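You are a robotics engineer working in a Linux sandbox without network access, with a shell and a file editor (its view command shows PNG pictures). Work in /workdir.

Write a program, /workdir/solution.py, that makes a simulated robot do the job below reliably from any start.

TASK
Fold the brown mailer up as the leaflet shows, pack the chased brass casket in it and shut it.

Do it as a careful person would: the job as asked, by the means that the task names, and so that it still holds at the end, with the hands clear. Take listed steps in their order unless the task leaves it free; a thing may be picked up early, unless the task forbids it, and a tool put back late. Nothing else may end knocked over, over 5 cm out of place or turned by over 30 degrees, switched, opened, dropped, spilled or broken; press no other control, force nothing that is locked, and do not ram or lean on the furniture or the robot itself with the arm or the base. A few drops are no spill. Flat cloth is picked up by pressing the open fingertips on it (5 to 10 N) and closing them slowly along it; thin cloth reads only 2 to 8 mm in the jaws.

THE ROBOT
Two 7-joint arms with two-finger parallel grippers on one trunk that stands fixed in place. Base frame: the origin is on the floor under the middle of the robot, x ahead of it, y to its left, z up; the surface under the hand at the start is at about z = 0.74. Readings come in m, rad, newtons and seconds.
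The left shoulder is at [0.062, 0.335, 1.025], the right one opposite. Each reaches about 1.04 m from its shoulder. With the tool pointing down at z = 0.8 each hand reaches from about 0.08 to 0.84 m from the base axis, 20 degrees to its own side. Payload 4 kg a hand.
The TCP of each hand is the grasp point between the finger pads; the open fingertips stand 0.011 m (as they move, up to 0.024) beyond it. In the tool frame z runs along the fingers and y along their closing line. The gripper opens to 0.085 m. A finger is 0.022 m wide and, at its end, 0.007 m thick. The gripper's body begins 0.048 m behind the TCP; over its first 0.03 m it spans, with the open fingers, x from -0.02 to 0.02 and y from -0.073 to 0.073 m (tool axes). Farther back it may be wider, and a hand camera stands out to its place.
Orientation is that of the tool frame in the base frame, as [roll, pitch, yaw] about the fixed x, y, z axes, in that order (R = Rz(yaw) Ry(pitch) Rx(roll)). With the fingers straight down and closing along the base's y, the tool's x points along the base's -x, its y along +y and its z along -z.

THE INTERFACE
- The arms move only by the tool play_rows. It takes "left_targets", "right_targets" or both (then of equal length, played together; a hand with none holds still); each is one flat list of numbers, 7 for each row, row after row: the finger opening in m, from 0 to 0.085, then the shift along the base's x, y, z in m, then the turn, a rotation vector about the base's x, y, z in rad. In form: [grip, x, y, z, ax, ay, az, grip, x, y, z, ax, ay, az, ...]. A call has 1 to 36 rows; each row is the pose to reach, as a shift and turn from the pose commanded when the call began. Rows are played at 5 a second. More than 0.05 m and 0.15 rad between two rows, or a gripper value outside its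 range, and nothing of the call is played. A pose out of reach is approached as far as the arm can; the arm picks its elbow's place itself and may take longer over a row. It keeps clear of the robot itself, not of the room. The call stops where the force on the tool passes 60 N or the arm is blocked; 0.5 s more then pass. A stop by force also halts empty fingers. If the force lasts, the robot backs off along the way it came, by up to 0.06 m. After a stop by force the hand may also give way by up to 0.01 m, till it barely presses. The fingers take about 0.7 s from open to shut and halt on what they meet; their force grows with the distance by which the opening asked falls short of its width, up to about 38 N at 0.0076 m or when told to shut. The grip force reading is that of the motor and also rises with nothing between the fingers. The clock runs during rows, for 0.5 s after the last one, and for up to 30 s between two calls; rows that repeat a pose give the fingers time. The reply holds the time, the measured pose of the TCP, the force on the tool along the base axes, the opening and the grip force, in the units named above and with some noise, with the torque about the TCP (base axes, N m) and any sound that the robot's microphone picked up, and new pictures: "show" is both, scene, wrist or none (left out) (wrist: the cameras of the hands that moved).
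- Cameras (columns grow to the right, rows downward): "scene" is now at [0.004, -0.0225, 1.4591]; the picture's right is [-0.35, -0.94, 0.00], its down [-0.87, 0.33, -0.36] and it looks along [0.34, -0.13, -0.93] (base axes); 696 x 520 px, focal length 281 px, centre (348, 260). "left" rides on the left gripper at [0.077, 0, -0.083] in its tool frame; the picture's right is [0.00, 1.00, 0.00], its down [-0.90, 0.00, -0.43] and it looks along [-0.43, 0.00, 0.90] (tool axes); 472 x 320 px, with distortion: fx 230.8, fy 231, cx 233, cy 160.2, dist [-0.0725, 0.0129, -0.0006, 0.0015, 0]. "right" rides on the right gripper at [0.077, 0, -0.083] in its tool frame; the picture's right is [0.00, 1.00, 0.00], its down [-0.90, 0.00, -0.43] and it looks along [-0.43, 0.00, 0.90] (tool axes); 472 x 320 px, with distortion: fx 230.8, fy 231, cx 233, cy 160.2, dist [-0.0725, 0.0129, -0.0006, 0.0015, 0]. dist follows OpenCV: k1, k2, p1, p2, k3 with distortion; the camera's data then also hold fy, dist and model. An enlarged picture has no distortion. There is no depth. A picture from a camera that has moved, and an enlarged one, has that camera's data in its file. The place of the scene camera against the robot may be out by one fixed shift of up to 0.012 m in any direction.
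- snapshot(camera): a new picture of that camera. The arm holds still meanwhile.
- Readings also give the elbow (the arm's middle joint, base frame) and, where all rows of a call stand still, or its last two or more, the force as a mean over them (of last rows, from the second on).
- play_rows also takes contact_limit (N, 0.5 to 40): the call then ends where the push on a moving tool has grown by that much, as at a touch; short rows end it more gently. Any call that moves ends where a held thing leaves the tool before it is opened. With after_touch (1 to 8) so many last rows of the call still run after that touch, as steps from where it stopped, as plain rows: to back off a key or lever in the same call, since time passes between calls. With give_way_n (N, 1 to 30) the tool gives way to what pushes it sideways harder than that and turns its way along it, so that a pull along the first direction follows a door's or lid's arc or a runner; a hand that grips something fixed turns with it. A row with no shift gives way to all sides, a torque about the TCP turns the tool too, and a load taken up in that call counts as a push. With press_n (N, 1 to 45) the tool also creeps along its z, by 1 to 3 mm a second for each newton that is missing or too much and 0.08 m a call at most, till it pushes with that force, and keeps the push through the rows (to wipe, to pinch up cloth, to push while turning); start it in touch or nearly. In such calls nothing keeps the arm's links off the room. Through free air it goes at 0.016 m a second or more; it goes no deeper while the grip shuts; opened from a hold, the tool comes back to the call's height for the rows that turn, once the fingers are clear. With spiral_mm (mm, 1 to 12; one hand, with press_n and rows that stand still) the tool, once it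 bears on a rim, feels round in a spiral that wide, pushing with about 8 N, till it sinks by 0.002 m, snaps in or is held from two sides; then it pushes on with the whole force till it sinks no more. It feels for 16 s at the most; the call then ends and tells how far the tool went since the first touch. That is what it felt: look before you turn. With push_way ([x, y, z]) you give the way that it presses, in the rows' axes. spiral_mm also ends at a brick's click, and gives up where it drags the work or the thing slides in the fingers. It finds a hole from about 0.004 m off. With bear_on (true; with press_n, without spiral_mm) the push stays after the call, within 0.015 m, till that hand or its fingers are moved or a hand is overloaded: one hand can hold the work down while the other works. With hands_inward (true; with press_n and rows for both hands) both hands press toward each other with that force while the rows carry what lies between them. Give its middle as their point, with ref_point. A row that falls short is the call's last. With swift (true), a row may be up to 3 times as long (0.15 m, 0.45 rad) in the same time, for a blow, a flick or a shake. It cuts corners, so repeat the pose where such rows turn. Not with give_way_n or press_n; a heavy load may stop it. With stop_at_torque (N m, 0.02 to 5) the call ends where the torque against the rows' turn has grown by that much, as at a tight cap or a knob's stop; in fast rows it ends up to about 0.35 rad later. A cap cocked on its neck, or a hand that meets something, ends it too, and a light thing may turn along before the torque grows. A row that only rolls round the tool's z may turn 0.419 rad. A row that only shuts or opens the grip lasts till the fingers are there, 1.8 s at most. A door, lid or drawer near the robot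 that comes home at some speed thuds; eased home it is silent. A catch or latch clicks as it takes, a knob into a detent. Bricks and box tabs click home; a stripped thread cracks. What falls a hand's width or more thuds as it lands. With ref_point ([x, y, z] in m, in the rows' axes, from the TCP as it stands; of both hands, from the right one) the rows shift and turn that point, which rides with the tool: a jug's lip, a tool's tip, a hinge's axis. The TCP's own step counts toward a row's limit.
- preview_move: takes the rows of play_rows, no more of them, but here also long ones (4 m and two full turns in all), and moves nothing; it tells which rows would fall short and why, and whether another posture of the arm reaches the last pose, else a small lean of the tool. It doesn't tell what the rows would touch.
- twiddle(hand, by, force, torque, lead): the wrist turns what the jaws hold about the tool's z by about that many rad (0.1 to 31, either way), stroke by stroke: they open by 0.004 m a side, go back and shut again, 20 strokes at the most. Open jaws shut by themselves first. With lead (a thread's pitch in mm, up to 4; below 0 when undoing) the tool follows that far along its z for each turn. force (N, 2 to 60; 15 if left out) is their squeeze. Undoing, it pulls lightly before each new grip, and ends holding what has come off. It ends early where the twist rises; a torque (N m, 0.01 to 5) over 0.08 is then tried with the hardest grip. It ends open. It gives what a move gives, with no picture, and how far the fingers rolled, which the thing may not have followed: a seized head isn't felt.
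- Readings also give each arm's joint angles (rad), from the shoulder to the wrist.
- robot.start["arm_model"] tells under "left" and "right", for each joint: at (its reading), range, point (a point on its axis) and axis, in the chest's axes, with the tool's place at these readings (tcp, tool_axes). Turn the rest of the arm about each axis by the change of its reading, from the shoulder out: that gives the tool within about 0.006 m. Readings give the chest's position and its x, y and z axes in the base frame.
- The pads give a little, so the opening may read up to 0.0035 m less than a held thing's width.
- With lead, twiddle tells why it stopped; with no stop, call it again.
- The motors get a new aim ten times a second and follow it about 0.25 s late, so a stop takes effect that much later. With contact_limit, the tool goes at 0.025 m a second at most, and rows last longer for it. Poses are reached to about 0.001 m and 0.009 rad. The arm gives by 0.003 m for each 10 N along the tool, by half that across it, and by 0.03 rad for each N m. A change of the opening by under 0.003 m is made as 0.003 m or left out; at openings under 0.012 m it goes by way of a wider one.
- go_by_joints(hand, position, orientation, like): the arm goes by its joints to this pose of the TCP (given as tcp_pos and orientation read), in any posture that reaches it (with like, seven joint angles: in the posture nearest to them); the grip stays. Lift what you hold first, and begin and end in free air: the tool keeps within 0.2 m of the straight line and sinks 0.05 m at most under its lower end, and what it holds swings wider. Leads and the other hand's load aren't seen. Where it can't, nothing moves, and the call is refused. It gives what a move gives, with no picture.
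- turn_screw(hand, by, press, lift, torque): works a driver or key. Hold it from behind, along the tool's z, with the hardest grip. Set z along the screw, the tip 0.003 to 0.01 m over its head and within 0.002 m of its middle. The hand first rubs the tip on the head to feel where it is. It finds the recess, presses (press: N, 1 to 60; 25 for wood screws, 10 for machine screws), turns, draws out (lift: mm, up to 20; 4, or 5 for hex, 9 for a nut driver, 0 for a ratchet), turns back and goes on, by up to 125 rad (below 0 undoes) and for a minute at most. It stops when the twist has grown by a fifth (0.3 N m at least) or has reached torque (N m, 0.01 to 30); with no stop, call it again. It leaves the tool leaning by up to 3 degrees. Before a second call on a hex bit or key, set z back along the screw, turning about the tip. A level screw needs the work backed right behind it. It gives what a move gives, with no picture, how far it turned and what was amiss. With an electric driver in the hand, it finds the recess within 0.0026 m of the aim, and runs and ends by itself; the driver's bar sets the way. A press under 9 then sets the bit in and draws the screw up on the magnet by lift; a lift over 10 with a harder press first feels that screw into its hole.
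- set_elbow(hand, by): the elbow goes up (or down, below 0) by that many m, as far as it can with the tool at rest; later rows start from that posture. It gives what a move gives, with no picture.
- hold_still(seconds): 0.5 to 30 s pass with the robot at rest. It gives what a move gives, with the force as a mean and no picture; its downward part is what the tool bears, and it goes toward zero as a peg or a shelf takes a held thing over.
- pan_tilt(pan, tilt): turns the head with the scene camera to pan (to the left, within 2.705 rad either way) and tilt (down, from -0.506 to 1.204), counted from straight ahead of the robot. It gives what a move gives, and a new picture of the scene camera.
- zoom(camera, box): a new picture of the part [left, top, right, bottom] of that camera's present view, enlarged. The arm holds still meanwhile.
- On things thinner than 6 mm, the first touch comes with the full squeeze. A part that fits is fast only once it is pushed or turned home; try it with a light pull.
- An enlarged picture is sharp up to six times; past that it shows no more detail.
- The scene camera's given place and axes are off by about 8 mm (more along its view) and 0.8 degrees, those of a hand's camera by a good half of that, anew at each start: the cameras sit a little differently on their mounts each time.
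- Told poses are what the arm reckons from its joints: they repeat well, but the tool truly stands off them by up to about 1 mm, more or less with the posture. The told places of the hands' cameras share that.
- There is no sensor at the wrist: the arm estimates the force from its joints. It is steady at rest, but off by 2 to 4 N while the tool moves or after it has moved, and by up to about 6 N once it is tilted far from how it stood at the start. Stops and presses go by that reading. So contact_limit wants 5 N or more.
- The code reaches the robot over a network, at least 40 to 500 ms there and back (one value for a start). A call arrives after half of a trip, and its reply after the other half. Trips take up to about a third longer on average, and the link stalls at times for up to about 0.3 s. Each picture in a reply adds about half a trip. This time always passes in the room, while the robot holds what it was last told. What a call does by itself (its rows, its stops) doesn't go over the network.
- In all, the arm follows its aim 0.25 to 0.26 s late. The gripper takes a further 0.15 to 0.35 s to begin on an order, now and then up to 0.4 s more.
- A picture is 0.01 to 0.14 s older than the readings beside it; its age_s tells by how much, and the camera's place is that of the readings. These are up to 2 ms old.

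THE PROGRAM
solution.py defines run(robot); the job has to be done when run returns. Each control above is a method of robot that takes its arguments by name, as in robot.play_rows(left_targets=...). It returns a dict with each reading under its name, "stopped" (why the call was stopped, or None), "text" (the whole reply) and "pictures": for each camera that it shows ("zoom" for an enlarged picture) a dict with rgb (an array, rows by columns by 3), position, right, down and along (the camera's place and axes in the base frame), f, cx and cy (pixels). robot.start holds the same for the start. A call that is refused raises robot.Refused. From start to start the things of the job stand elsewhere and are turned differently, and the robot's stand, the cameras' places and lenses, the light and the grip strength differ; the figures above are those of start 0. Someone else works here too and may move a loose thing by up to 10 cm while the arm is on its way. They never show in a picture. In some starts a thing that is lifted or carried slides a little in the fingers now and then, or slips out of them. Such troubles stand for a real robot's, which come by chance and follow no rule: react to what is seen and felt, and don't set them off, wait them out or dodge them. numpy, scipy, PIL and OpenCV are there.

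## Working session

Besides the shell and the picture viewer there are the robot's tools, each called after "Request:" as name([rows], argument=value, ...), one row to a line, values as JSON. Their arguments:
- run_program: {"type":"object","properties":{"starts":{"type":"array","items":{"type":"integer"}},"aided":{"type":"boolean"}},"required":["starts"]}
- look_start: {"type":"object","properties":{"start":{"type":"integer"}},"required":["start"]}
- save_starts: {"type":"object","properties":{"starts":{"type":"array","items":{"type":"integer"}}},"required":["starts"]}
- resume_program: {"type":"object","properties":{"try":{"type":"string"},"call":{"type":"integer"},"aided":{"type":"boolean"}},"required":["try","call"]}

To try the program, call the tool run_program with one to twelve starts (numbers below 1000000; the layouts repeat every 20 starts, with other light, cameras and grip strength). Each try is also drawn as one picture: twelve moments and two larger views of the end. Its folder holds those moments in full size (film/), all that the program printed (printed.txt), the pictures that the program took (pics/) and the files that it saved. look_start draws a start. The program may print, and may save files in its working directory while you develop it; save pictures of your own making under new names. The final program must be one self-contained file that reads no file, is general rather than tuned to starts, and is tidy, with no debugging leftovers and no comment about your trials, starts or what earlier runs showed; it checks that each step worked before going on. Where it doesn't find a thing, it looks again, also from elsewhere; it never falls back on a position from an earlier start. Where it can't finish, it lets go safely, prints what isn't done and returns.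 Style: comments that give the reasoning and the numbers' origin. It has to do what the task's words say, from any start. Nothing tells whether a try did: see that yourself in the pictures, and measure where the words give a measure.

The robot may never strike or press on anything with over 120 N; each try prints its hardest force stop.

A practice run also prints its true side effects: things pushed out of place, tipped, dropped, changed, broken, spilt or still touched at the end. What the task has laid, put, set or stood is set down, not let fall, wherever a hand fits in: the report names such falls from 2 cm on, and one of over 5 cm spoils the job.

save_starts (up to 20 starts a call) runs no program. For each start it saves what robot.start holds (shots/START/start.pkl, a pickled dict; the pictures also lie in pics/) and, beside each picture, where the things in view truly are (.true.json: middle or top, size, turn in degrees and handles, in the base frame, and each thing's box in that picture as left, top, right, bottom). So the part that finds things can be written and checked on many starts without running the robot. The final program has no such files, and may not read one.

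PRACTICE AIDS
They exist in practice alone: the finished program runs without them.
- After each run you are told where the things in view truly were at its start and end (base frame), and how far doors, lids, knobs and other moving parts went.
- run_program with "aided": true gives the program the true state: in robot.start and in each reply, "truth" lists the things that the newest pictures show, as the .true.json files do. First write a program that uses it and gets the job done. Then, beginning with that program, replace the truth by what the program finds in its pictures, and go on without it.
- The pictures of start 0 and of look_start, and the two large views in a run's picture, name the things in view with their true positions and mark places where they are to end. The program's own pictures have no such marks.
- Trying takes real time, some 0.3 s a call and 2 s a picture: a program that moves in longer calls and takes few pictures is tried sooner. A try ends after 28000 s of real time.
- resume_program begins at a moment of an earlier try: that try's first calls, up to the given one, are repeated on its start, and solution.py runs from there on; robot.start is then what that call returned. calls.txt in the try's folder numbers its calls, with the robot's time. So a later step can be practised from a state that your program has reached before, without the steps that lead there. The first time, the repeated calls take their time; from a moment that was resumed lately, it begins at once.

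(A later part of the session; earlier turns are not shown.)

```bash
cd /workdir && wc -l src/*.py && cat src/a_base.py | head -400
```

```text
  226 src/a_base.py
  406 src/b_vision.py
  782 src/c_job.py
   38 src/z_collect.py
   84 src/z_dev.py
   24 src/z_exp.py
    2 src/z_state.py
 1562 total
"""Fold a roll-end mailer (FEFCO 0427) as its leaflet shows, pack the casket and shut the lid.

Lengths are in mm and angles in degrees, except in the calls to the robot. The mailer's own frame has
u to its right, v toward its lid and w up from the table, with the origin under the middle of its base.
A side is +1 (right) or -1 (left), an end +1 (back) or -1 (front).
"""
import re
from collections import namedtuple
from contextlib import suppress
from functools import partial

import cv2
import numpy as np
from scipy.spatial.transform import Rotation

TABLE = 740.0                    # height of the table top
CARD = 2.8                       # thickness of the board; its creases lie half way up
CASKET = np.array([92.0, 52.0, 31.0])
HAND = {1: "right", -1: "left"}
END = {1: "back", -1: "front"}
EX, EY, EZ = np.eye(3)


class Setback(Exception):
    """A step did not go as planned."""


# ---------------------------------------------------------------- geometry

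def sin(a):
    return np.sin(np.radians(a))


def cos(a):
    return np.cos(np.radians(a))


def polar(a):
    return np.array([cos(a), sin(a)])


def unit(v):
    return np.asarray(v, float) / np.linalg.norm(v)


def wrap(a, period=360.0):
    return (a + period / 2) % period - period / 2


def turn(axis, a=1.0):
    """Rotation by a degrees about an axis; the axis' length scales the angle."""
    return Rotation.from_rotvec(np.asarray(axis, float) * np.radians(a)).as_matrix()


def rotvec(R):
    return Rotation.from_matrix(R).as_rotvec()


def aim(z, x):
    """Tool axes with the fingers along z and the camera on the side of x."""
    z = unit(z)
    x = unit(x - z * np.dot(x, z))
    return np.column_stack([x, np.cross(z, x), z])


def down(roll=0.0, front=0.0, right=0.0):
    """Fingers down, closing along u, camera toward the robot; then rolled anticlockwise and leant,
    wrist first, toward the mailer's front and right."""
    return turn(EX, front) @ turn(EY, right) @ turn(EZ, roll) @ aim(-EZ, -EY)


def blend(keys, n):
    """The first key and n even steps from each key to the next."""
    keys = np.array(keys, float)
    return [keys[0]] + [a + (b - a) * t for a, b in zip(keys, keys[1:]) for t in np.arange(1, n + 1) / n]


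def reach_of(opening):
    """How far the fingertips stand beyond the TCP: they swing forward as they shut."""
    return np.interp(opening, [20, 35, 50, 70, 85], [24.4, 23.2, 21.3, 16.8, 11.3])


class Pose(namedtuple("Pose", "tcp R opening")):
    @property
    def tip(self):
        return self.tcp + self.R[:, 2] * reach_of(self.opening)

    def moved(self, shift):
        return self._replace(tcp=self.tcp + shift)

    def opened(self, opening):
        return self._replace(opening=opening)


class Frame:
    """A place on the table: x, y and the turn of its u axis in the robot's base frame."""

    def __init__(self, x, y, yaw):
        self.place = np.array([x, y, yaw], float)
        self.origin = np.array([x, y, TABLE])
        self.R = turn(EZ, yaw)

    def world(self, points):
        return self.origin + np.asarray(points, float) @ self.R.T

    def local(self, points):
        return (points - self.origin) @ self.R

    def tip(self, point, R, opening=0.0):
        """The pose that puts the middle between the fingertips at a point of this frame."""
        R = self.R @ R
        return Pose(self.world(point) - R[:, 2] * reach_of(opening), R, opening)


# ---------------------------------------------------------------- the arms

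class Arms:
    """Plays absolute poses; the robot wants them relative to the pose last commanded."""

    def __init__(self, robot):
        self.robot = robot
        self.reply = robot.start
        self.sent = {h: self.measured(h) for h in HAND.values()}
        self.clicks = 0

    def call(self, name, **arguments):
        try:
            reply = getattr(self.robot, name)(**arguments)
        except self.robot.Refused as why:
            raise Setback(f"{name} was refused: {why}") from why
        if "left_tcp_pos" in reply:
            self.reply = reply
        for heard in re.findall(r"heard:(.*)", reply["text"]):
            self.clicks += heard.count("click")
        return reply

    def measured(self, hand):
        R = Rotation.from_euler("xyz", self.reply[hand + "_orientation"]).as_matrix()
        return Pose(np.array(self.reply[hand + "_tcp_pos"]) * 1000, R, self.opening(hand))

    def opening(self, hand):
        return float(np.clip(self.reply[hand + "_opening"] * 1000, 0, 85))

    def resync(self, hand):
        self.sent[hand] = self.measured(hand).opened(self.sent[hand].opening)

    def wait(self, seconds):
        return self.call("hold_still", seconds=seconds)

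    def rows(self, hand, poses, step):
        """Straight lines through the poses, within the robot's 0.15 rad a row."""
        rows, a = [], self.sent[hand]
        for b in poses:
            swing = rotvec(b.R @ a.R.T)
            n = max(1, int(np.ceil(max(np.linalg.norm(b.tcp - a.tcp) / step, np.linalg.norm(swing) / 0.14))))
            rows += [Pose(a.tcp + (b.tcp - a.tcp) * t, turn(swing, np.degrees(t)) @ a.R,
                          a.opening + (b.opening - a.opening) * t) for t in np.arange(1, n + 1) / n]
            a = b
        return rows

    def go(self, paths, step=40.0, slips=3, **options):
        """Takes each hand through its poses, step mm a row. True if a touch ended the move."""
        rows = {h: self.rows(h, poses, step) for h, poses in paths.items()}
        total = max(len(r) for r in rows.values())
        rows = {h: r + r[-1:] * (total - len(r)) for h, r in rows.items()}
        done = 0
        while done < total:
            batch = {h: r[done:done + 36] for h, r in rows.items()}
            targets = {h + "_targets": [float(x) for p in r for x in (
                np.clip(p.opening, 0, 85) / 1000, *(p.tcp - self.sent[h].tcp) / 1000,
                *rotvec(p.R @ self.sent[h].R.T))] for h, r in batch.items()}
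            reply = self.call("play_rows", **targets, **options)
            for h, r in batch.items():
                self.sent[h] = r[-1]
            why = reply["stopped"] or ("a pose is out of reach" if "out of reach" in reply["text"] else None)
            if why:
                for h in rows:
                    self.resync(h)
                if "contact_limit" in options and "as was asked" in why:
                    return True
                row = re.search(r"row (\d+)", why)
                if not slips or "left the tool" not in why or not row:
                    raise Setback(why)
                # Springy card that slips off a finger reads as a lost load: go on from there.
                rest = {h: r[min(done + int(row[1]), total) - 1:] for h, r in rows.items()}
                return self.go(rest, step, slips - 1, **options)
            if "press_n" in options:
                # The commanded pose has crept down, to 0.3 mm a newton under the measured one.
                for h in rows:
                    sunk = self.measured(h).tcp[2] - self.sent[h].tcp[2] - 0.3 * options["press_n"]
                    self.sent[h] = self.sent[h].moved(EZ * sunk)
            done += 36
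        return False

    def move(self, hand, poses, step=40.0, **options):
        return self.go({hand: poses}, step, **options)

    def repose(self, hand, pose, joints):
        """To a pose in the posture nearest to these joint angles."""
        self.call("go_by_joints", hand=hand, position=(pose.tcp / 1000).tolist(), like=joints,
                  orientation=Rotation.from_matrix(pose.R).as_euler("xyz").tolist())
        self.resync(hand)

    def grip(self, hand, opening, rows=4, **options):
        """Opens or shuts on the spot; what the fingers then read."""
        self.move(hand, [self.sent[hand].opened(opening)] * rows, **options)
        return self.opening(hand)

    def press(self, hand, newtons, rows=4, **options):
        self.move(hand, [self.sent[hand]] * rows, press_n=newtons, push_way=[0, 0, -1], **options)

    def lift(self, *hands, by=30.0):
        """Straight up off a press, which leaves the commanded pose unknown until the hand is free."""
        self.go({h: [self.sent[h].moved(EZ * by)] for h in hands}, 10)
        for h in hands:
            self.resync(h)

    def insist(self, hand, pose):
        """The arm gives under a sideways load: command past the pose until the tip is there."""
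        for _ in range(3):
            lag = pose.tip - self.measured(hand).opened(pose.opening).tip
            if np.linalg.norm(lag) < 1.2:
                break
            past = self.sent[hand].tcp - pose.tcp + 1.25 * lag
            self.move(hand, [pose.moved(past * min(1, 22 / np.linalg.norm(past)))], 4)
```

```bash
cd /workdir && sed -n 1,420p src/c_job.py
```

```text
# ---------------------------------------------------------------- how fingers meet card

SIDE = ("outer wall", "wall top", "inner wall")
LID_ROW = (57, 104.5, 50)        # back wall, lid and tuck flap, from crease to crease
SIDE_ROW = (57, 7, 56.4)         # likewise the three panels of a side
LID_HINGE = np.array([0, 54.7, 58.4])    # once the walls stand


def chain(lengths, folds, short=0.0):
    """Where a row of hinged panels ends (r, w), less short mm, and the slope of its last panel."""
    slopes = np.cumsum(folds)
    return (0, CARD / 2) + polar(slopes) @ lengths - short * polar(slopes[-1]), slopes[-1]


def side_outcomes(s, *folds):
    """The folds given, and those in which a side is left when its roll springs open."""
    return [{f"{HAND[s]} {name}": a for name, a in zip(SIDE, angles)} for angles in (*folds, (51, 46, 58), (51, 56, 25), (15, 80, 20))]


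def touching(point, normal, R, depth=18):
    """Where the shut fingertips are when their last depth mm lie on a panel through this point."""
    corners = np.array([(x, y * (7 + z / 5), -z) for x in (-11, 11) for y in (-1, 1) for z in (0, depth)])
    return point + normal * (CARD / 2 - min(corners @ R.T @ normal))


def lid_axes(rise):
    """The way along a lid that has risen so far from shut, and the normal of its inner face."""
    return np.array([0, -cos(rise), sin(rise)]), np.array([0, -sin(rise), -cos(rise)])


class Section:
    """The upright plane across a crease of the base: r runs outward from it and w up.
    The fingers close along r, and a positive lean takes the wrist outward."""

    def __init__(self, box, crease, out, roll):
        self.box, self.crease, self.out, self.roll = box, np.r_[crease, 0], np.r_[out, 0], roll

    def tips(self, q, lean, opening=0.0):
        R = turn(np.cross(EZ, self.out), lean) @ down(self.roll)
        return self.box.tip(self.crease + q[0] * self.out + q[1] * EZ, R, opening)

    def pad(self, q, lean):
        """The outer finger of the half open hand, with the end of its pad at q."""
        return self.tips(q - 25 * polar(-lean), lean, 50)

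    def under(self, edge, slope, lean, depth):
        """That pad bears the edge of a panel with this slope, depth mm up from the fingertip."""
        return self.pad(edge - depth * polar(max(slope, 90 - lean)) + CARD / 2 * polar(slope - 90), lean)


# ---------------------------------------------------------------- the job

SECOND_X = 458                   # how far ahead of the robot both arms reach all round the standing walls
FRONT = Frame(430, -110, -90)    # the middle of where the two arms work
ASIDE = {s: FRONT.tip((s * 300, 0, 235), down(-s * 30), 85) for s in HAND}
# Joint angles there with the elbow up and the last joint free to turn as far as the work needs.
POSTURE = {1: [-1.09, 0.57, -1.34, 1.77, 0.58, 1.28, 2.22], -1: [0.22, 0.28, -0.17, 1.74, 0.05, 1.13, 2.21]}

# What a step is called, its moves, the test that it worked, and the folds that it may leave, the likeliest first.
Step = namedtuple("Step", "what act done outcomes tries", defaults=((), 3))


class Job:
    """Creased card keeps about 0.62 of the angle at which it is held for some seconds, less 4 degrees.
    So each flap is folded well past where it has to stay, while the other hand pins the card."""

    def __init__(self, robot):
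        self.arms = Arms(robot)
        self.eyes = Eyes(self.arms)
        self.shape = Shape()
        self.state = np.zeros(len(self.shape.names) + 2)
        self.table = self.casket = None
        self.pins = {}

    @property
    def box(self):
        return Frame(*self.state[:3])

    def fold(self, name):
        return self.state[self.shape.index(name)]

    def side_folds(self, s):
        return [self.fold(f"{HAND[s]} {name}") for name in SIDE]

    def rise(self):
        return 180 - self.fold("back wall") - self.fold("lid")

    # ------------------------------------------------------------ looking

    def corners(self, state, margin):
        """Points round the mailer that a picture of it should cover."""
        points = self.shape.world(self.shape.placed(state), self.shape.owner, self.shape.points)
        return (points[::4, None] + margin * np.array([EX, -EX, EY, -EY])).reshape(-1, 3)

    def overview(self):
        return self.eyes.view("scene", np.array([(x, y, TABLE) for x in (130, 870) for y in (-520, 420)]))

    def survey(self):
        """Finds the blank, sets the cameras right on it, and notes what lies round it."""
        arms, eyes, shape = self.arms, self.eyes, self.shape
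        self.stand_aside()
        for pan in (-0.2, -0.5, 0.1) * 2:
            eyes.turn_head(pan, 1.1)
            view = self.overview()
            state = search_place(shape, np.r_[FRONT.place, self.state[3:]], view, 260, 180)
            if plainness(shape, state, [view]).mean() < 0.5:
                continue
            # Seen from two rolls of a wrist the blank must lie in one place; that fixes both it and the cameras.
            around = self.corners(state, 70)
            views = [eyes.view("scene", around)]
            for s, hand in HAND.items():
                for roll, place in ((0, (0, -30, 230)), (90, (s * 50, 20, 230))):
                    arms.move(hand, [FRONT.tip(place, down(-s * roll), 85)])
                    views.append(eyes.view(hand, around))
                arms.move(hand, [ASIDE[s]])
            views, errors = [view for view in views if view], {camera: np.zeros(6) for camera in eyes.errors}
            state = calibrate(shape, state, views, errors)
            if len(views) == 5 and min(plainness(shape, state, [view]).mean() for view in views) > 0.68:
                self.state, eyes.errors = state, errors
                self.table = Table(self.overview(), self.box, self.box.world(shape.points))
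                return
        raise Setback("the cameras do not agree on where the blank lies")

    def look(self, *outcomes):
        """Fits the mailer to what the three cameras show: folded as in one of the outcomes, or as before."""
        shape, guesses = self.shape, []
        for folds in (*outcomes, {}):
            guesses.append(self.state.copy())
            guesses[-1][[shape.index(name) for name in folds]] = list(folds.values())
        creases = [shape.index(name) for name in outcomes[0]] if outcomes else []
        for lost in range(3):
            if lost:        # it may have been moved: search the table, then again with the arms out of the way
                self.park(1, -1)
                if lost > 1:
                    self.stand_aside()
                view = self.overview()
                found = [search_place(shape, guess, view, 150, 45 * lost ** 2) for guess in (guesses[0], guesses[-1])]
                self.state = max(found, key=lambda state: merit(shape, state, [view]))
                guesses = [np.r_[self.state[:3], guess[3:]] for guess in guesses]
            self.park(*(s for s in HAND if s not in self.pins))
            views = [self.eyes.view(camera, self.corners(guesses[0], 40)) for camera in self.eyes.errors]
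            views = [view for view in views if view]
            place = search_place(shape, guesses[0], views[0], 32, 8, 8)[:3]
            state = fit(shape, guesses + [np.r_[place, guess[3:]] for guess in guesses], views, creases)
            if plainness(shape, state, views).mean() > 0.48:
                self.state = state
                return
        raise Setback("the mailer is not to be made out")

    def spot_casket(self):
        """Where the head sees the casket now, or None."""
        self.casket = find_casket(self.overview(), (450, 50), 380)
        return self.casket

    def seek_casket(self):
        """The left arm or the mailer may hide it from the head, so the hands' cameras search too."""
        self.park(1, -1)
        if self.spot_casket():
            return self.casket
        self.stand_aside()
        for s, hand in reversed(HAND.items()):
            for u in (300, 100):
                self.arms.move(hand, [FRONT.tip((s * u, 0, 250), down(), 85)])
                view = self.eyes.view(hand, FRONT.world([(s * u + a, v, 0) for a in (-400, 400) for v in (-150, 400)]))
                self.casket = find_casket(view, FRONT.world((s * u, 50, 0)), 250)
                self.arms.move(hand, [ASIDE[s]])
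                if self.casket or self.spot_casket():
                    return self.casket
        raise Setback("the casket is not to be seen")

    # ------------------------------------------------------------ hands that wait or hold

    def park(self, *sides):
        """Straight up and out to the side, where the hand's camera has the mailer before it."""
        paths = {}
        for s in sides:
            hand, level = HAND[s], Frame(*np.clip(self.state[:2], (315, -220), (500, -60)), -90)
            if self.pins.pop(s, None):
                self.arms.lift(hand)
            here, rest = self.arms.sent[hand], level.tip((s * 210, -20, 150), down(-s * 25, right=s * 8))
            if np.linalg.norm(rest.tip - here.tip) > 15:
                paths[hand] = [here.moved(EZ * max(0, TABLE + 110 - here.tip[2])), rest]
        if paths:
            self.arms.go(paths)

    def stand_aside(self):
        """By the joints, which also unwinds a wrist."""
        for s, hand in HAND.items():
            self.arms.repose(hand, ASIDE[s], POSTURE[s])

    def back_off(self):
        """After a setback: lets go of pinched card, and takes both hands up over the lid and away."""
        arms = self.arms
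        for s, hand in sorted(HAND.items(), key=lambda item: item[0] in self.pins):
            arms.resync(hand)
            if arms.opening(hand) > arms.sent[hand].opening + 1.5:
                arms.grip(hand, arms.opening(hand) + 14, 3)
            for shift in (-35 * arms.sent[hand].R[:, 2], EZ * max(0, TABLE + 185 - arms.sent[hand].tip[2])):
                with suppress(Setback):     # as far as the arm can
                    arms.move(hand, [arms.sent[hand].moved(shift)], 15)
            arms.resync(hand)
        self.pins.clear()
        self.stand_aside()

    def pin(self, s, u, v, R):
        """Shut fingers bear on the card and stay; it slides under about 0.45 of their force."""
        if -s in self.pins:
            self.park(-s)
        if self.pins.get(s) == (u, v):
            return
        if s in self.pins:
            self.park(s)
        hand, box = HAND[s], self.box
        self.arms.move(hand, [box.tip((u, v, w), R) for w in (110, 12)])
        self.pins[s] = (u, v)
        self.arms.move(hand, [box.tip((u, v, -3), R)], 3, contact_limit=6)
        self.arms.press(hand, 37, bear_on=True)

    def pin_base(self, s):
        self.pin(s, s * 25, -5, down(right=s * 13))

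    # ------------------------------------------------------------ making room

    def casket_gap(self, points):
        if self.casket is None:
            return np.inf
        outside = np.maximum(abs(self.casket.local(points)[:, :2]) - CASKET[:2] / 2, 0)
        return np.linalg.norm(outside, axis=1).min()

    def first_place(self):
        """Square to the robot: front wall on the table, room for a hand behind the tuck flap and,
        also once it is pushed back, beside the left wall."""
        def cost(place):
            box = Frame(*place)
            behind = self.table.clearance(box.world([(u, 266, 0) for u in range(-70, 51, 10)]))
            beside = self.casket_gap(box.world([(-217, v, 0) for v in range(-60, 180, 10)]))
            lacks = 85 - self.table.inside(box.origin), 58 - behind, 50 - beside
            return 10 * np.maximum(lacks, 0).sum() + abs(place[0] - 360) + abs(place[1] + 130)

        return np.array(min(((x, y, -90.0) for x in range(315, 440, 5) for y in range(-220, -70, 5)), key=cost))

    def next_place(self, goal):
        """One stroke toward the goal that takes the blank no nearer to the leaflet or the casket."""
        here = self.state[:3]

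        def gap(place):
            outline = Frame(*place).world(self.shape.points)
            return min(self.table.clearance(outline), self.casket_gap(outline), 20)

        def cost(stroke):
            lost = gap(here) - min(gap(here + t * stroke) for t in (0.25, 0.5, 0.75, 1))
            return np.linalg.norm((goal - here - stroke) * (1, 1, 2)) + 20 * max(lost - 1, 0)

        whole = np.clip(goal - here, (-60, -60, -22), (60, 60, 22))
        parts = np.stack(np.meshgrid(*[(1, 0.5, 0)] * 3), -1).reshape(-1, 3)[:-1]
        return here + min(whole * parts, key=cost)

    def has_room(self):
        self.spot_casket()
        return max(abs(self.first_place() - self.state[:3]) / (7, 12, 2.5)) < 1

    def slide(self):
        """Two fingertips on the outer walls draw the flat blank a stroke toward its first place."""
        arms, here, gain = self.arms, self.state[:3].copy(), 1.3    # they slip, so they go further than it has to
        stroke = gain * (self.next_place(self.first_place()) - here)

        def fingers(part, w):
            box = Frame(*(here + part * stroke))
            return {s: Frame(*box.world((s * 122, 0, 0))[:2], -90).tip((0, 0, w), down()) for s in HAND}

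        n = int(max(np.linalg.norm(stroke[:2]) / 8, abs(stroke[2]) / 3)) + 1
        arms.go({HAND[s]: [fingers(0, w)[s] for w in (80, 10)] for s in HAND})
        arms.go({HAND[s]: [fingers(0, 2.5)[s]] for s in HAND}, 4)
        parts = np.r_[0, 0, 0, np.linspace(0, 1, n + 1), 1]
        arms.go({HAND[s]: [fingers(t, 2.5)[s] for t in parts] for s in HAND}, press_n=7, push_way=[0, 0, -1])
        arms.lift(*HAND.values())
        self.state[:3] = here + stroke / gain

    # ------------------------------------------------------------ front and back wall

    def raise_edge(self, hand, cut, lengths, folds):
        """No finger gets under flat card, but a pad pressed against its edge takes it up by friction,
        and it then stays a little raised. Ends on the table outside it; gives the table's height."""
        arms, edge = self.arms, sum(lengths)
        arms.move(hand, [cut.pad((edge + 7, w), 7) for w in (100, 6)])
        arms.move(hand, [cut.pad((edge + 7, -4), 7)], 2, contact_limit=5)
        floor = arms.sent[hand].tip[2] - cut.pad((0, 0), 7).tip[2]
        arms.move(hand, [cut.pad((edge - 5.5, floor), 7)], 2, press_n=4, push_way=[0, 0, -1])
        arc = [chain(lengths, t * np.array(folds))[0] + (-6, floor - CARD / 2) for t in np.linspace(0, 1, 19)[1:] ** 1.3]
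        arms.move(hand, [cut.pad(q, 7) for q in arc + arc[-1:] * 5])
        arms.move(hand, [cut.pad((edge + 7, w), 12) for w in (arc[-1][1] - 5, 10, floor + 1.7)], 12)
        return floor

    def break_front(self):
        """The front wall is too short to be raised by friction. So it is held flat and the rest of the
        blank is tipped up by the lid's long lever, which leaves that wall standing 16 degrees off the table."""
        arms, cut = self.arms, Section(self.box, (0, 54), (0, 1), -90)

        def bearing(base, wall, lid, tuck, lean, depth, inward):
            edge, slope = chain((108, *LID_ROW), (base, wall, lid, tuck))
            return cut.under(edge - (108 + inward, 0), slope, lean, depth)

        self.pin(-1, 0, -62, down(front=25))
        floor = self.raise_edge("right", cut, LID_ROW, (11, 20, 8))
        arms.move("right", [cut.pad((sum(LID_ROW) - 7, floor + 1.5), 12)], 3)
        keys = [(0, 0, 5, 0, 12, 14, 4), (0, 12, 20, 9, 25, 14, 3), (10, 12, 20, 5, 25, 22, 0),
                (25, 12, 20, 3, 22, 27, 0), (44, 12, 20, 3, 15, 27, 0)]
        arms.move("right", [bearing(*k) for k in blend(keys, 8)[1:]], 15)
        arms.wait(3)
        keys = [(30, 8, 15, 3, 15, 25, 0), (18, 4, 10, 0, 10, 15, 0), (15, 3, 10, 0, 5, 0, -20)]
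        arms.move("right", [bearing(*k) for k in keys], 20)
        arms.move("left", [self.box.tip((0, -62, 25), down(front=25))], 3)
        arms.resync("left")
        del self.pins[-1]

    def overfold(self, hand, cut, start, end):
        """Shut fingers push a wall over. Past 150 degrees its ears would meet the side panels and bend back."""
        def behind(a):
            return cut.tips((0, CARD / 2) + 48 * polar(a) + (CARD / 2 + 7 * abs(sin(a + 25))) * polar(a - 90), 25)

        self.arms.move(hand, [behind(a) for a in np.linspace(start, end, 16)], 8)
        self.arms.insist(hand, behind(end))
        self.arms.wait(8)
        self.arms.move(hand, [behind(a) for a in np.linspace(end, 65, 8)[1:]], 12)

    def back_wall(self):
        """A finger goes under the raised tuck flap and brings up the row of panels, then pushes the wall itself.
        The lid meets the pinning hand and so comes to lean back, out of the way."""
        arms, cut = self.arms, Section(self.box, (0, 54), (0, 1), -90)

        def bearing(lid):
            folds = np.interp(lid, (13, 20, 35, 55), (0, 12, 30, 62)), lid, np.interp(lid, (13, 20, 55), (0, 9, 10))
            edge, slope = chain(LID_ROW, folds)
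            return cut.under(edge - (np.interp(lid, (15, 35), (4, 0)), 0), slope, 25, np.interp(lid, (15, 35), (25, 27)))

        self.pin(-1, 0, -20, down(front=25))
        if self.fold("back wall") < 45:
            if chain(LID_ROW, [self.fold(name) for name in ("back wall", "lid", "tuck")])[0][1] < 12:
                self.raise_edge("right", cut, LID_ROW, (11, 20, 8))
            else:
                arms.move("right", [cut.pad((220, 110), 7)])
            arms.move("right", [cut.pad((220, 8), 15), cut.pad((216, 3), 25)], 25)
            arms.move("right", [cut.pad((195, 3), 25)], 4, contact_limit=5)
            arms.move("right", [bearing(lid) for lid in [*np.linspace(13, 55, 28)] + [55] * 5], 15)
            arms.move("right", [cut.pad(190 * polar(80), 20), cut.pad(232 * polar(68), 10)], 25)
        else:
            arms.move("right", [self.box.tip((200, 200, 200), down(-90))])
        arms.move("right", [cut.tips((191, 190), 5), cut.tips((196, 45), 15)], 25)
        arms.move("right", [cut.tips((126, 35), 25), cut.tips((76, 35), 25)], 15)
        self.overfold("right", cut, 55, 143)
        arms.move("right", [cut.tips((116, 45), 25), cut.tips((146, 150), 10), self.box.tip((230, 150, 200), down(-90))])
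        self.park(1)
        self.park(-1)

    def push_back(self):
        """With the lid up there is room behind: two fingers push the back wall on to where the arms reach well."""
        box, R, far = self.box, down(front=15), SECOND_X - self.state[0]
        self.arms.move("left", [box.tip((0, 0, 110), R, 80)] * 5 + [box.tip(p, R, 80) for p in ((0, 0, 40), (0, 30, 9))])
        self.arms.move("left", [box.tip((0, 42 + far, 9), R, 80)], 8)
        self.arms.move("left", [box.tip((0, 10 + far, 20), R, 80), box.tip((0, far - 10, 100), down(), 50)])
        self.state[:2] = box.world((0, far, 0))[:2]

    def front_wall(self):
        arms, box = self.arms, self.box
        cut = Section(box, (-45, -54), (0, -1), 90)
        arms.move("left", [box.tip((-100, -110, 120), down()), cut.tips((75, 100), 10)])
        self.pin(1, -10, 18, down(right=30))
        arms.move("left", [cut.tips((72, 9), 20)], 20)
        self.overfold("left", cut, 20, 148)
        arms.move("left", [cut.tips((50, 60), 15), cut.tips((50, 120), 10), box.tip((-160, -100, 150), down())])
        self.park(-1, 1)

    # ------------------------------------------------------------ ears

    def ear(self, s, e):
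        """Shut fingers swing an ear in to 144 degrees; its wall gives a little on the way."""
        arms, hand, box, name = self.arms, HAND[s], self.box, f"{HAND[s]} {END[e]} ear"
        R, first, wall = down(front=8, right=s * 16), min(self.fold(name), 30), self.fold(f"{END[e]} wall")

        def behind(a, gap=0):
            slope = np.interp(a, (first, 60, 110, 150), (wall, 0.3 * wall + 57, 76, 70))
            up, inward = np.array([0, e * cos(slope), sin(slope)]), np.array([0, -e * sin(slope), cos(slope)])
            along, normal = s * cos(a) * EX + sin(a) * inward, s * sin(a) * EX - cos(a) * inward
            point = (s * 90, e * 54, CARD / 2) + 28 * up + np.interp(a, (0, 95, 145), (44, 27, 36)) * along
            return touching(point, normal, R) + gap * normal

        self.pin_base(-s)
        way = [(s * 172, e * 40, 80), (s * 165, *behind(first, 6)[1:]), behind(first, 5)]
        arms.move(hand, [box.tip(p, R) for p in way])
        arms.move(hand, [box.tip(behind(a), R) for a in (*np.linspace(first, 90, 14), *np.linspace(90, 144, 8))], 12)
        arms.wait(3.5)
        way = [behind(a) for a in np.linspace(144, 65, 7)[1:]] + [(s * 170, e * 20, 70)]
        arms.move(hand, [box.tip(p, R) for p in way], 15)

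    def hold_wall(self, s, e, upright):
        """Pinches an ear and by it draws its wall upright; the wall's crease has a band of friction and stays."""
        hand, box = HAND[s], self.box
        wall, ear = self.fold(f"{END[e]} wall"), self.fold(f"{HAND[s]} {END[e]} ear")

        def grip(slope, a, opening, height=36):
            up, inward = np.array([0, e * cos(slope), sin(slope)]), np.array([0, -e * sin(slope), cos(slope)])
            point = (s * (90 + 30 * cos(a)), e * 54, CARD / 2) + height * up + 30 * inward
            return box.tip(point, down(front=e * (slope - 80)), opening)

        self.arms.move(hand, [grip(wall, ear, 25, 100)])
        self.arms.move(hand, [grip(wall, ear, 25)], 20)
        self.pinch(hand)
        self.arms.move(hand, [grip(*k, 0) for k in blend([(wall, ear), (upright, 88)], 7)] + [grip(upright, 88, 0)] * 5)
        self.pins[s] = "ear"

    def pinch(self, hand):
        if not 1.5 < self.arms.grip(hand, 0) < 5.5:
            raise Setback("the fingers did not shut on one layer of card")

    def let_go(self, s):
        here = self.arms.sent[HAND[s]].opened(22)
        self.arms.move(HAND[s], [here] * 3 + [here.moved(here.R[:, 2] * -45)], 20)
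        self.pins.pop(s, None)
```

```bash
cd /workdir && sed -n 420,790p src/c_job.py
```

```text
        self.pins.pop(s, None)

    def straighten_front(self):
        """Folding the ears has let the walls sink outward, and so lifted the ears into the side wall's way."""
        self.hold_wall(1, -1, 93)
        self.let_go(1)

    # ------------------------------------------------------------ side walls

    def raise_side(self, s):
        """A pad goes under the raised edge and pushes the side upright. It rises faster than the edge at first:
        its friction then points the push upward, so the lowest crease breaks and the other two stay stiff."""
        arms, hand, cut = self.arms, HAND[s], Section(self.box, (s * 93, 0), (s, 0), 0)

        def bearing(root, bend, lean, depth):
            return cut.under(*chain(SIDE_ROW, (root, bend, bend)), lean, depth)

        self.pin_base(-s)
        if chain(SIDE_ROW, self.side_folds(s))[0][1] < 15:
            self.raise_edge(hand, cut, SIDE_ROW, (8, 24, 24))
        else:
            arms.move(hand, [cut.pad((sum(SIDE_ROW) + 15, w), 12) for w in (130, 4)])
        keys = [(3, 8.5, 14, 20), (12, 12, 25, 20), (25, 14, 28, 12), (40, 12, 25, 12), (60, 10, 20, 18), (94, 10, 12, 22)]
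        arms.move(hand, [bearing(*keys[0])], 4)
        arms.move(hand, [bearing(*k) for k in blend(keys, 6)[1:]], 10)
        arms.wait(3)
        clear = bearing(30, 0, 12, 0)
        arms.move(hand, [bearing(root, 4, 12, 22) for root in (75, 60, 45)] + [clear, clear.moved(60 * EZ)], 20)

    def crease_top(self, s):
        """Shut fingers, as an open one would curl, fold the inner wall over the ears. They press close to the wall
        top, so that this crease takes the larger set: only then does the card's spring hold the tabs in their slots."""
        arms, hand, box = self.arms, HAND[s], self.box

        def behind(root, top, inner, r, gap=0):
            (out, w), slope = chain((*SIDE_ROW[:2], r), (root, top, inner))
            normal, R = np.array([s * sin(slope), 0, -cos(slope)]), down(right=s * 15)
            return box.tip(touching(np.array([s * (93 + out), 0, w]), normal, R, 12) + gap * normal, R)

        root, top, inner = self.side_folds(s)
        if top + inner < 60:
            keys = [(root, top, inner, 85, 22), (root, top, inner, 24, 12), (root, top, inner, 24, 0), (90, 30, 6, 16, 0), (93, 60, 8, 12, 0)]
        else:       # it has sprung open before, and the wall top itself is all that can push the outer wall up
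            keys = [(root, 0, 0, 40, 30), (root, 0, 0, -20, 15), (90, 0, 0, -16, 0), (91, 50, 0, -9, 0), (93, 72, 0, -6, 0)]
        arms.move(hand, [behind(*k) for k in keys[:2]])
        arms.move(hand, [behind(*k) for k in blend(keys[2:] + [(93, 90, 6, 10, -2)], 7)], 12)
        arms.wait(2)
        arms.move(hand, [behind(*k) for k in blend([(93, 90, 6, 10, -2), (92, 88, 20, 30, 0), (90, 85, 55, 48, 0)], 7)], 12)
        arms.wait(3)
        keys = [(88, 72, 38, 42), (75, 60, 30, 42), (60, 52, 24, 42), (55, 45, 20, 42, 10)]
        arms.move(hand, [behind(*k) for k in keys], 12)
        return 50 + 54 + max(24, top + inner - 48)

    def roll_side(self, s):
        """The inner finger rolls the inner wall down while the outer one backs the outer wall;
        shutting them then drives the tabs along the base to their slots."""
        arms, hand, cut = self.arms, HAND[s], Section(self.box, (s * 93, 0), (s, 0), 0)

        def die(root, slope, lean, r, gap=0, slack=0):
            across, normal, outside = polar(-lean), polar(slope - 90), polar(root - 90)
            inner = chain((*SIDE_ROW[:2], r), (root, (slope - root) / 2, (slope - root) / 2))[0]
            inner += (CARD / 2 + gap + 6 * max(0, normal @ across)) * normal
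            opening = across @ (chain(SIDE_ROW[:1], (root,))[0] - inner) + CARD / 2
            if slope > 165:
                opening = max(opening, (CARD / 2 - outside @ (inner - (0, CARD / 2))) / (outside @ across))
            opening = max(opening + slack, 0)
            return cut.tips(inner + across * opening / 2, lean, opening)

        slope = self.crease_top(s)
        keys = [(50, slope, 25, 45, 10, 15), (65, max(165, slope + 25), 28, 45, 0, 5),
                (80, max(185, slope + 38), 28, 45, 0, 0), (88, max(200, slope + 48), 25, 45, 0, 0),
                (89, 222, 18, 47, 0, 0), (89, 240, 10, 50, 0, 0), (89, 252, 4, 50, 0, 0)]
        arms.move(hand, [die(*keys[0]).moved(12 * EZ)] * 4 + [die(*keys[0])])
        arms.move(hand, [die(*k) for k in blend(keys, 5)[1:]], 10)
        for _ in range(3):
            arms.move(hand, [cut.tips((-7, 10), 0)] * 2 + [cut.tips((-4, 10), 0)] * 4)
            thick = arms.opening(hand)
            # The two walls and the ears read 9 mm. At about 25 the tabs have caught on the base: ease them and go on.
            if not 12 < thick < 35:
                break
            arms.move(hand, [cut.tips((1.4 - thick / 2, 3), 0)], 2)
            arms.move(hand, [cut.tips((-2.6 - thick / 2, 10), 0, thick + 8)] * 3)
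        wide = min(thick + 21, 85)
        arms.move(hand, [cut.tips((1 - thick / 2, 12), 0, wide)] * 4 + [cut.tips((1 - thick / 2, 100), 0, wide)])

    def seat_side(self, s, clicks):
        """A firm push on the wall's top sends its two tabs home; each clicks."""
        hand, box = HAND[s], self.box
        for v in (-22, 22, 0):
            self.arms.move(hand, [box.tip((s * 89.5, v, w), down()) for w in (100, 68)])
            self.arms.move(hand, [box.tip((s * 89.5, v, 54), down())], 2, contact_limit=6)
            self.arms.press(hand, 35, rows=8)
            self.arms.lift(hand)
            if self.arms.clicks >= clicks + 2:
                return

    def lock_side(self, s):
        """Until the first side is locked, nothing but the other hand keeps the back wall upright."""
        clicks = self.arms.clicks
        if self.side_folds(s)[0] < 84:
            if not self.is_locked(-s):
                self.park(-s)
                self.hold_wall(-s, 1, 91)
                self.look({"back wall": 91, f"{HAND[-s]} back ear": 88})
            else:
                self.pin_base(-s)
            self.roll_side(s)
            if self.pins[-s] == "ear":
                self.let_go(-s)
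            self.look(*side_outcomes(s, (90, 80, 100)))
        if self.side_folds(s)[0] >= 84:
            self.seat_side(s, clicks)

    def is_locked(self, s):
        """Loose, the outer wall springs back to 50 degrees."""
        root, top, inner = self.side_folds(s)
        return root >= 84 and root + top + inner > 255

    # ------------------------------------------------------------ the lid's flaps

    def wing(self, s):
        """A pinch from above twists the wing in; shut fingers then lay it flat on the lid, which gives way
        and so comes to lean further back."""
        arms, hand, box, rise = self.arms, HAND[s], self.box, self.rise()
        root, R = LID_HINGE + s * 82 * EX, down(front=8, right=s * 16)

        def grip(a, opening=0, gap=0):
            up, inward = lid_axes(rise)
            along = s * cos(a) * EX + sin(a) * inward
            z = -cos(25) * up - sin(25) * along
            return box.tip(root + 60 * up + 30 * along - gap * z, aim(z, -along), opening)

        def behind(a, give, gap=0):
            up, inward = lid_axes(rise + give)
            along, normal = s * cos(a) * EX + sin(a) * inward, s * sin(a) * EX - cos(a) * inward
            return box.tip(touching(root + 55 * up + 34 * along, normal, R) + gap * normal, R)

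        self.pin_base(-s)
        first, clear = self.fold(f"{hand} wing"), box.tip((s * 150, 25, 170), R)
        if first < 55:
            arms.move(hand, [box.tip((s * 160, 60, 190), down(-s * 80)), grip(first, 30, 60), grip(first, 30)])
            self.pinch(hand)
            arms.move(hand, [grip(a) for a in np.linspace(first, 122, 19)[1:]])
            arms.wait(4)
            arms.move(hand, [grip(a) for a in np.linspace(122, 72, 8)[1:]] + [grip(72, 25)] * 3 + [grip(72, 25, 60)])
            arms.move(hand, [box.tip((s * 160, 30, 190), down(-s * 80))])
        arms.move(hand, [clear, behind(70, 0, 25), behind(70, 0, 3)])
        arms.move(hand, [behind(*k) for k in blend([(70, 0), (100, 2), (125, 13), (150, 27), (172, 38)], 5)[1:]], 12)
        arms.wait(5)
        arms.move(hand, [behind(150, 24), behind(125, 12), behind(100, 5), behind(85, 5, 15), clear], 15)

    def tuck(self):
        """Twisted to 100 degrees only, the flap springs back to 56: inside it then presses on the front wall,
        which holds the lid shut. The wrist goes the long way round, as its last joint ends short of the other."""
        arms, box, rise, first = self.arms, self.box, self.rise(), max(self.fold("tuck"), 20)

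        def grip(rise, a, opening=0, gap=0):
            along = lid_axes(rise - a)[0]
            point = LID_HINGE + 35 * EX + LID_ROW[1] * lid_axes(rise)[0] + (22 + gap) * along
            return box.tip(point, aim(-along, EX), opening)

        way = [box.tip((150 - 38 * k, 20 + 27 * k, 250), down(-90 * k), 50) for k in (0.5, 1, 2, 3)]
        self.pin_base(-1)
        arms.move("right", way + [grip(rise, first, 50, 45), grip(rise, first, 50)])
        self.pinch("right")
        arms.move("right", [grip(*k) for k in blend([(rise, first), (125, 50), (135, 100)], 8)[1:]])
        arms.wait(4)
        arms.move("right", [grip(*k) for k in blend([(135, 100), (120, 58)], 6)[1:]]
                  + [grip(120, 58, 30)] * 3 + [grip(120, 58, 30, 50)])
        arms.move("right", [box.tip((200 - 40 * k, 17 * k, 230 + 10 * k), down(-90 * k)) for k in (3, 2, 1)])
        self.park(1, -1)

    # ------------------------------------------------------------ packing and shutting

    def over(self, frame, place, opening):
        """The left hand along the frame's u; its fingertips stand so high when they hold the casket."""
        yaw = self.box.place[2] + wrap(frame.place[2] - self.box.place[2], 180)
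        return Frame(*frame.world(place)[:2], yaw).tip((0, 0, place[2]), down(90), CASKET[1]).opened(opening)

    def take_casket(self):
        """By the upper half of its long sides: any deeper and the knuckles would meet the mailer's walls."""
        arms, casket = self.arms, self.seek_casket()
        high = self.over(casket, (0, 0, 200), 80)
        arms.move("left", [arms.sent["left"].moved(EZ * max(0, high.tcp[2] - arms.sent["left"].tcp[2])), high])
        for w in (110, 50, 50):     # it may be moved while the hand is on its way
            arms.move("left", [self.over(casket, (0, 0, w), 80)])
            view = self.eyes.view("left", casket.world([(u, v, 30) for u in (-160, 160) for v in (-160, 160)]))
            before, casket = casket, find_casket(view, casket.place, 120)
            if casket is None:
                raise Setback("the casket is not where it was")
            if w == 50 and np.linalg.norm(casket.origin - before.origin) < 5:
                break
        arms.move("left", [self.over(casket, (0, 0, 45), 80)])
        if arms.move("left", [self.over(casket, (0, 0, 14), 80)], 5, contact_limit=8):
            raise Setback("a finger met something beside the casket")
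        arms.grip("left", 40, 5)
        self.casket = casket
        self.carry([(casket, (0, 0, 30))])

    def carry(self, way):
        """The jaws read 52 mm on the casket, and shut to 40 once it has slipped out."""
        self.arms.move("left", [self.over(*place, 40) for place in way], 20, slips=0)
        if not 46 < self.arms.opening("left") < 58:
            raise Setback("the casket is not in the fingers")

    def set_down(self):
        """Straight down until it is borne, however far it has slid in the fingers; then lets go."""
        arms, here = self.arms, self.arms.sent["left"]
        lowest = here.moved(EZ * (TABLE + reach_of(CASKET[1]) + 11 - here.tcp[2]))
        arms.move("left", [lowest], 3, slips=0, contact_limit=6)
        here = arms.sent["left"].opened(64)
        arms.move("left", [here] * 4 + [here.moved(75 * EZ)], 20)

    def bring_casket(self, way):
        """Low over the table first, so that a slip is no fall. If it is held up, it goes back where it lay."""
        self.take_casket()
        u, v, _ = self.box.local(self.casket.origin)
        beside = (self.box, (-175, -50, 30)) if u < -175 else (self.casket, (0, 0, 30))
        try:
            self.carry(way(beside))
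        except Setback:
            if self.arms.opening("left") < 46:
                raise
            here = self.arms.sent["left"]
            height = max(88, here.tip[2] - TABLE + 10)
            self.carry([(self.box, (*self.box.local(here.tip)[:2], height)), (self.casket, (0, 0, height)), (self.casket, (0, 0, 34))])
        self.set_down()

    def way_is_clear(self):
        """The fingers need 40 mm beside the left wall and its ears."""
        self.park(-1)
        self.spot_casket()
        return self.casket_gap(self.box.world([(u, v, 0) for u, v in np.mgrid[-215:0:10, -70:71:10].reshape(2, -1).T]
                                              + [(-140, v, 0) for v in (-110, -90, 90, 110)])) > 32

    def clear_way(self):
        self.bring_casket(lambda beside: [(self.box, (-330, self.box.local(self.casket.origin)[1], 30))])

    def pack(self):
        """In over the front left corner, clear of the wings; 88 mm takes its foot 14 mm over the walls."""
        box = self.box
        self.bring_casket(lambda beside: [beside, (beside[0], (*beside[1][:2], 88))]
                          + [(box, place) for place in ((-40, -40, 88), (0, -6, 88), (0, -6, 34))])
        self.arms.move("left", [self.over(box, place, 64) for place in ((-40, -45, 100), (-170, -50, 110))], 20)

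    def is_packed(self):
        """On the base, clear of the walls and of where the wings and the tuck flap come down."""
        around = self.box.world([(u, v, 30) for u in (-110, 110) for v in (-80, 80)])
        for camera in self.eyes.errors:
            view = self.eyes.view(camera, around)
            casket = view and find_casket(view, self.box.place, 45, CARD)
            if casket:
                corners = casket.world([(u * CASKET[0] / 2, v * CASKET[1] / 2, 0) for u in HAND for v in END])
                return np.all(abs(self.box.local(corners)[:, :2]) < (78, 50))
        return False

    def shut(self):
        """One fingertip on the tuck flap brings the lid down, folds the flap on and steers it in behind the
        front wall, while the other hand stands behind the mailer as a stop."""
        arms, box, rise, tuck = self.arms, self.box, self.rise(), self.fold("tuck")

        def behind(rise, a, r, lean, gap=0):
            along, inward = lid_axes(rise - a)
            point, R = LID_HINGE + LID_ROW[1] * lid_axes(rise)[0] + r * along, down(front=lean)
            return box.tip(touching(point, -inward, R, 8) - gap * inward, R)

        start = behind(rise, tuck, 42, 0, 12)
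        arms.move("right", [box.tip((170, 0, 240), down(-25)), box.tip((60, 110, 240), down()), start.moved(40 * EZ), start])
        keys = [(108, 68, 42, 0, 0), (95, 76, 40, 0, 0), (70, 78, 38, 5, 0)]
        keys = [(rise, tuck, 42, 0, 12), (rise - 3, tuck + 3, 42, 0, 0), *(k for k in keys if k[0] < rise - 6), (45, 80, 36, 12, 0)]
        arms.move("right", [behind(*k) for k in blend(keys, 5)[1:]], 15)
        way = [box.tip((-200, 40, 120), down(90))] + [box.tip(p, down(180), 50) for p in ((-170, 110, 110), (-20, 110, 95))]
        arms.move("left", way + [box.tip((0, 85, 26), down(180), 50)])
        arms.move("left", [box.tip((0, 66, 26), down(180), 50)], 4)
        arms.move("right", [behind(*k) for k in blend([(45, 80, 36, 12), (24, 82, 34, 15)], 4)[1:]], 8)
        arms.wait(5)
        keys = [(24, 82, 34), (33, 92, 33), (33, 102, 32), (33, 110, 32), (27, 110, 32), (21, 106, 32)]
        arms.move("right", [behind(*k, 15) for k in blend(keys, 4)[1:]], 8)
        arms.go({"left": [box.tip((0, 90, 30), down(180), 50)] + way[::-1],
                 "right": [box.tip((0, -85, w), down(front=15)) for w in (70, 125)]}, 25)

    def is_tucked(self):
        """The flap's edge is behind the front wall and under its top."""
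        rise = self.rise()
        _, v, w = LID_HINGE + LID_ROW[1] * lid_axes(rise)[0] + LID_ROW[2] * lid_axes(rise - self.fold("tuck"))[0]
        return v > -56 and w < 57

    def press_lid(self):
        arms, box = self.arms, self.box
        arms.move("right", [box.tip((0, -30, 135), down())])
        arms.move("right", [box.tip(LID_HINGE + 85 * lid_axes(a)[0] + (0, 5, 2), down()) for a in (26, 20, 14, 8, 4)], 10)
        arms.press("right", 20, rows=25)
        arms.lift("right", by=40)
        self.park(1)
        arms.wait(8)        # long enough for a lid that will not hold to creep open
        self.state[self.shape.index("tuck")] = 90

    # ------------------------------------------------------------ the order of work

    def plan(self):
        """The leaflet's order: front and back wall, ears, side walls, wings and tuck flap, lid."""
        def folding(what, act, least, folds):
            return Step(what, act, lambda: self.fold(next(iter(folds))) >= least, [folds])

        def ears_of(end, angle):
            return {f"{side} {end} ear": angle for side in HAND.values()}

        clear_way = Step("move the casket out of the fingers' way", self.clear_way, self.way_is_clear)
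        yield Step("find the blank", self.survey, lambda: self.table is not None, tries=2)
        yield Step("slide it to where there is room", self.slide, self.has_room, tries=10)
        yield folding("break the front wall's crease", self.break_front, 11, {"front wall": 16, "lid": 6, "tuck": 1})
        yield folding("fold up the back wall", self.back_wall, 62, {"back wall": 77, "lid": -16, **ears_of("back", -6)})
        yield Step("push the mailer back", self.push_back, lambda: self.state[0] > SECOND_X - 12, [{"back wall": 73}])
        yield folding("fold up the front wall", self.front_wall, 70, {"front wall": 85, **ears_of("front", -9)})
        yield clear_way
        for s in (-1, 1):
            for e, end in END.items():
                name = f"{HAND[s]} {end} ear"
                yield folding(f"fold in the {name}", partial(self.ear, s, e), 68, {name: 81, f"{end} wall": 73})
        yield folding("straighten the front wall", self.straighten_front, 82, {"front wall": 86})
        for s, side in HAND.items():
            if s < 0:
                yield clear_way
            yield folding(f"raise the {side} wall", partial(self.raise_side, s), 35, side_outcomes(s, (48, 14, 3))[0])
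            yield Step(f"roll in the {side} wall", partial(self.lock_side, s), partial(self.is_locked, s),
                       side_outcomes(s, (90, 92, 87)))
        for s, lid in ((-1, -25), (1, -33)):
            yield folding(f"fold the {HAND[s]} wing", partial(self.wing, s), 88, {f"{HAND[s]} wing": 102, "lid": lid})
        yield folding("fold the tuck flap", self.tuck, 42, {"tuck": 56})
        yield Step("pack the casket", self.pack, self.is_packed, tries=4)
        yield Step("tuck in the flap", self.shut, self.is_tucked, [{"lid": 70, "tuck": 104}, {"lid": 45, "tuck": 70}])
        yield Step("press the lid shut", self.press_lid, lambda: self.rise() < 4, [{"lid": 91}])

    def perform(self, step):
        """Acts and looks until the step's test is met; each try starts from what is then seen."""
        trouble = None
        for _ in range(step.tries):
            if step.done():
                return
            try:
                step.act()
            except Setback as why:
                trouble = why
                self.back_off()
            if self.table is not None:
                self.look(*step.outcomes)
        if not step.done():
            raise trouble or Setback("it does not stay as it should")


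def run(robot):
    job = Job(robot)
    steps = list(job.plan())
    for number, step in enumerate(steps):
        try:
            job.perform(step)
        except Setback as why:
            with suppress(Setback):
                job.back_off()
            print(f"Could not {step.what}: {why}.")
            print("Not done:", "; ".join(step.what for step in steps[number:]))
            return
    print("The mailer is folded, packed and shut.")
```

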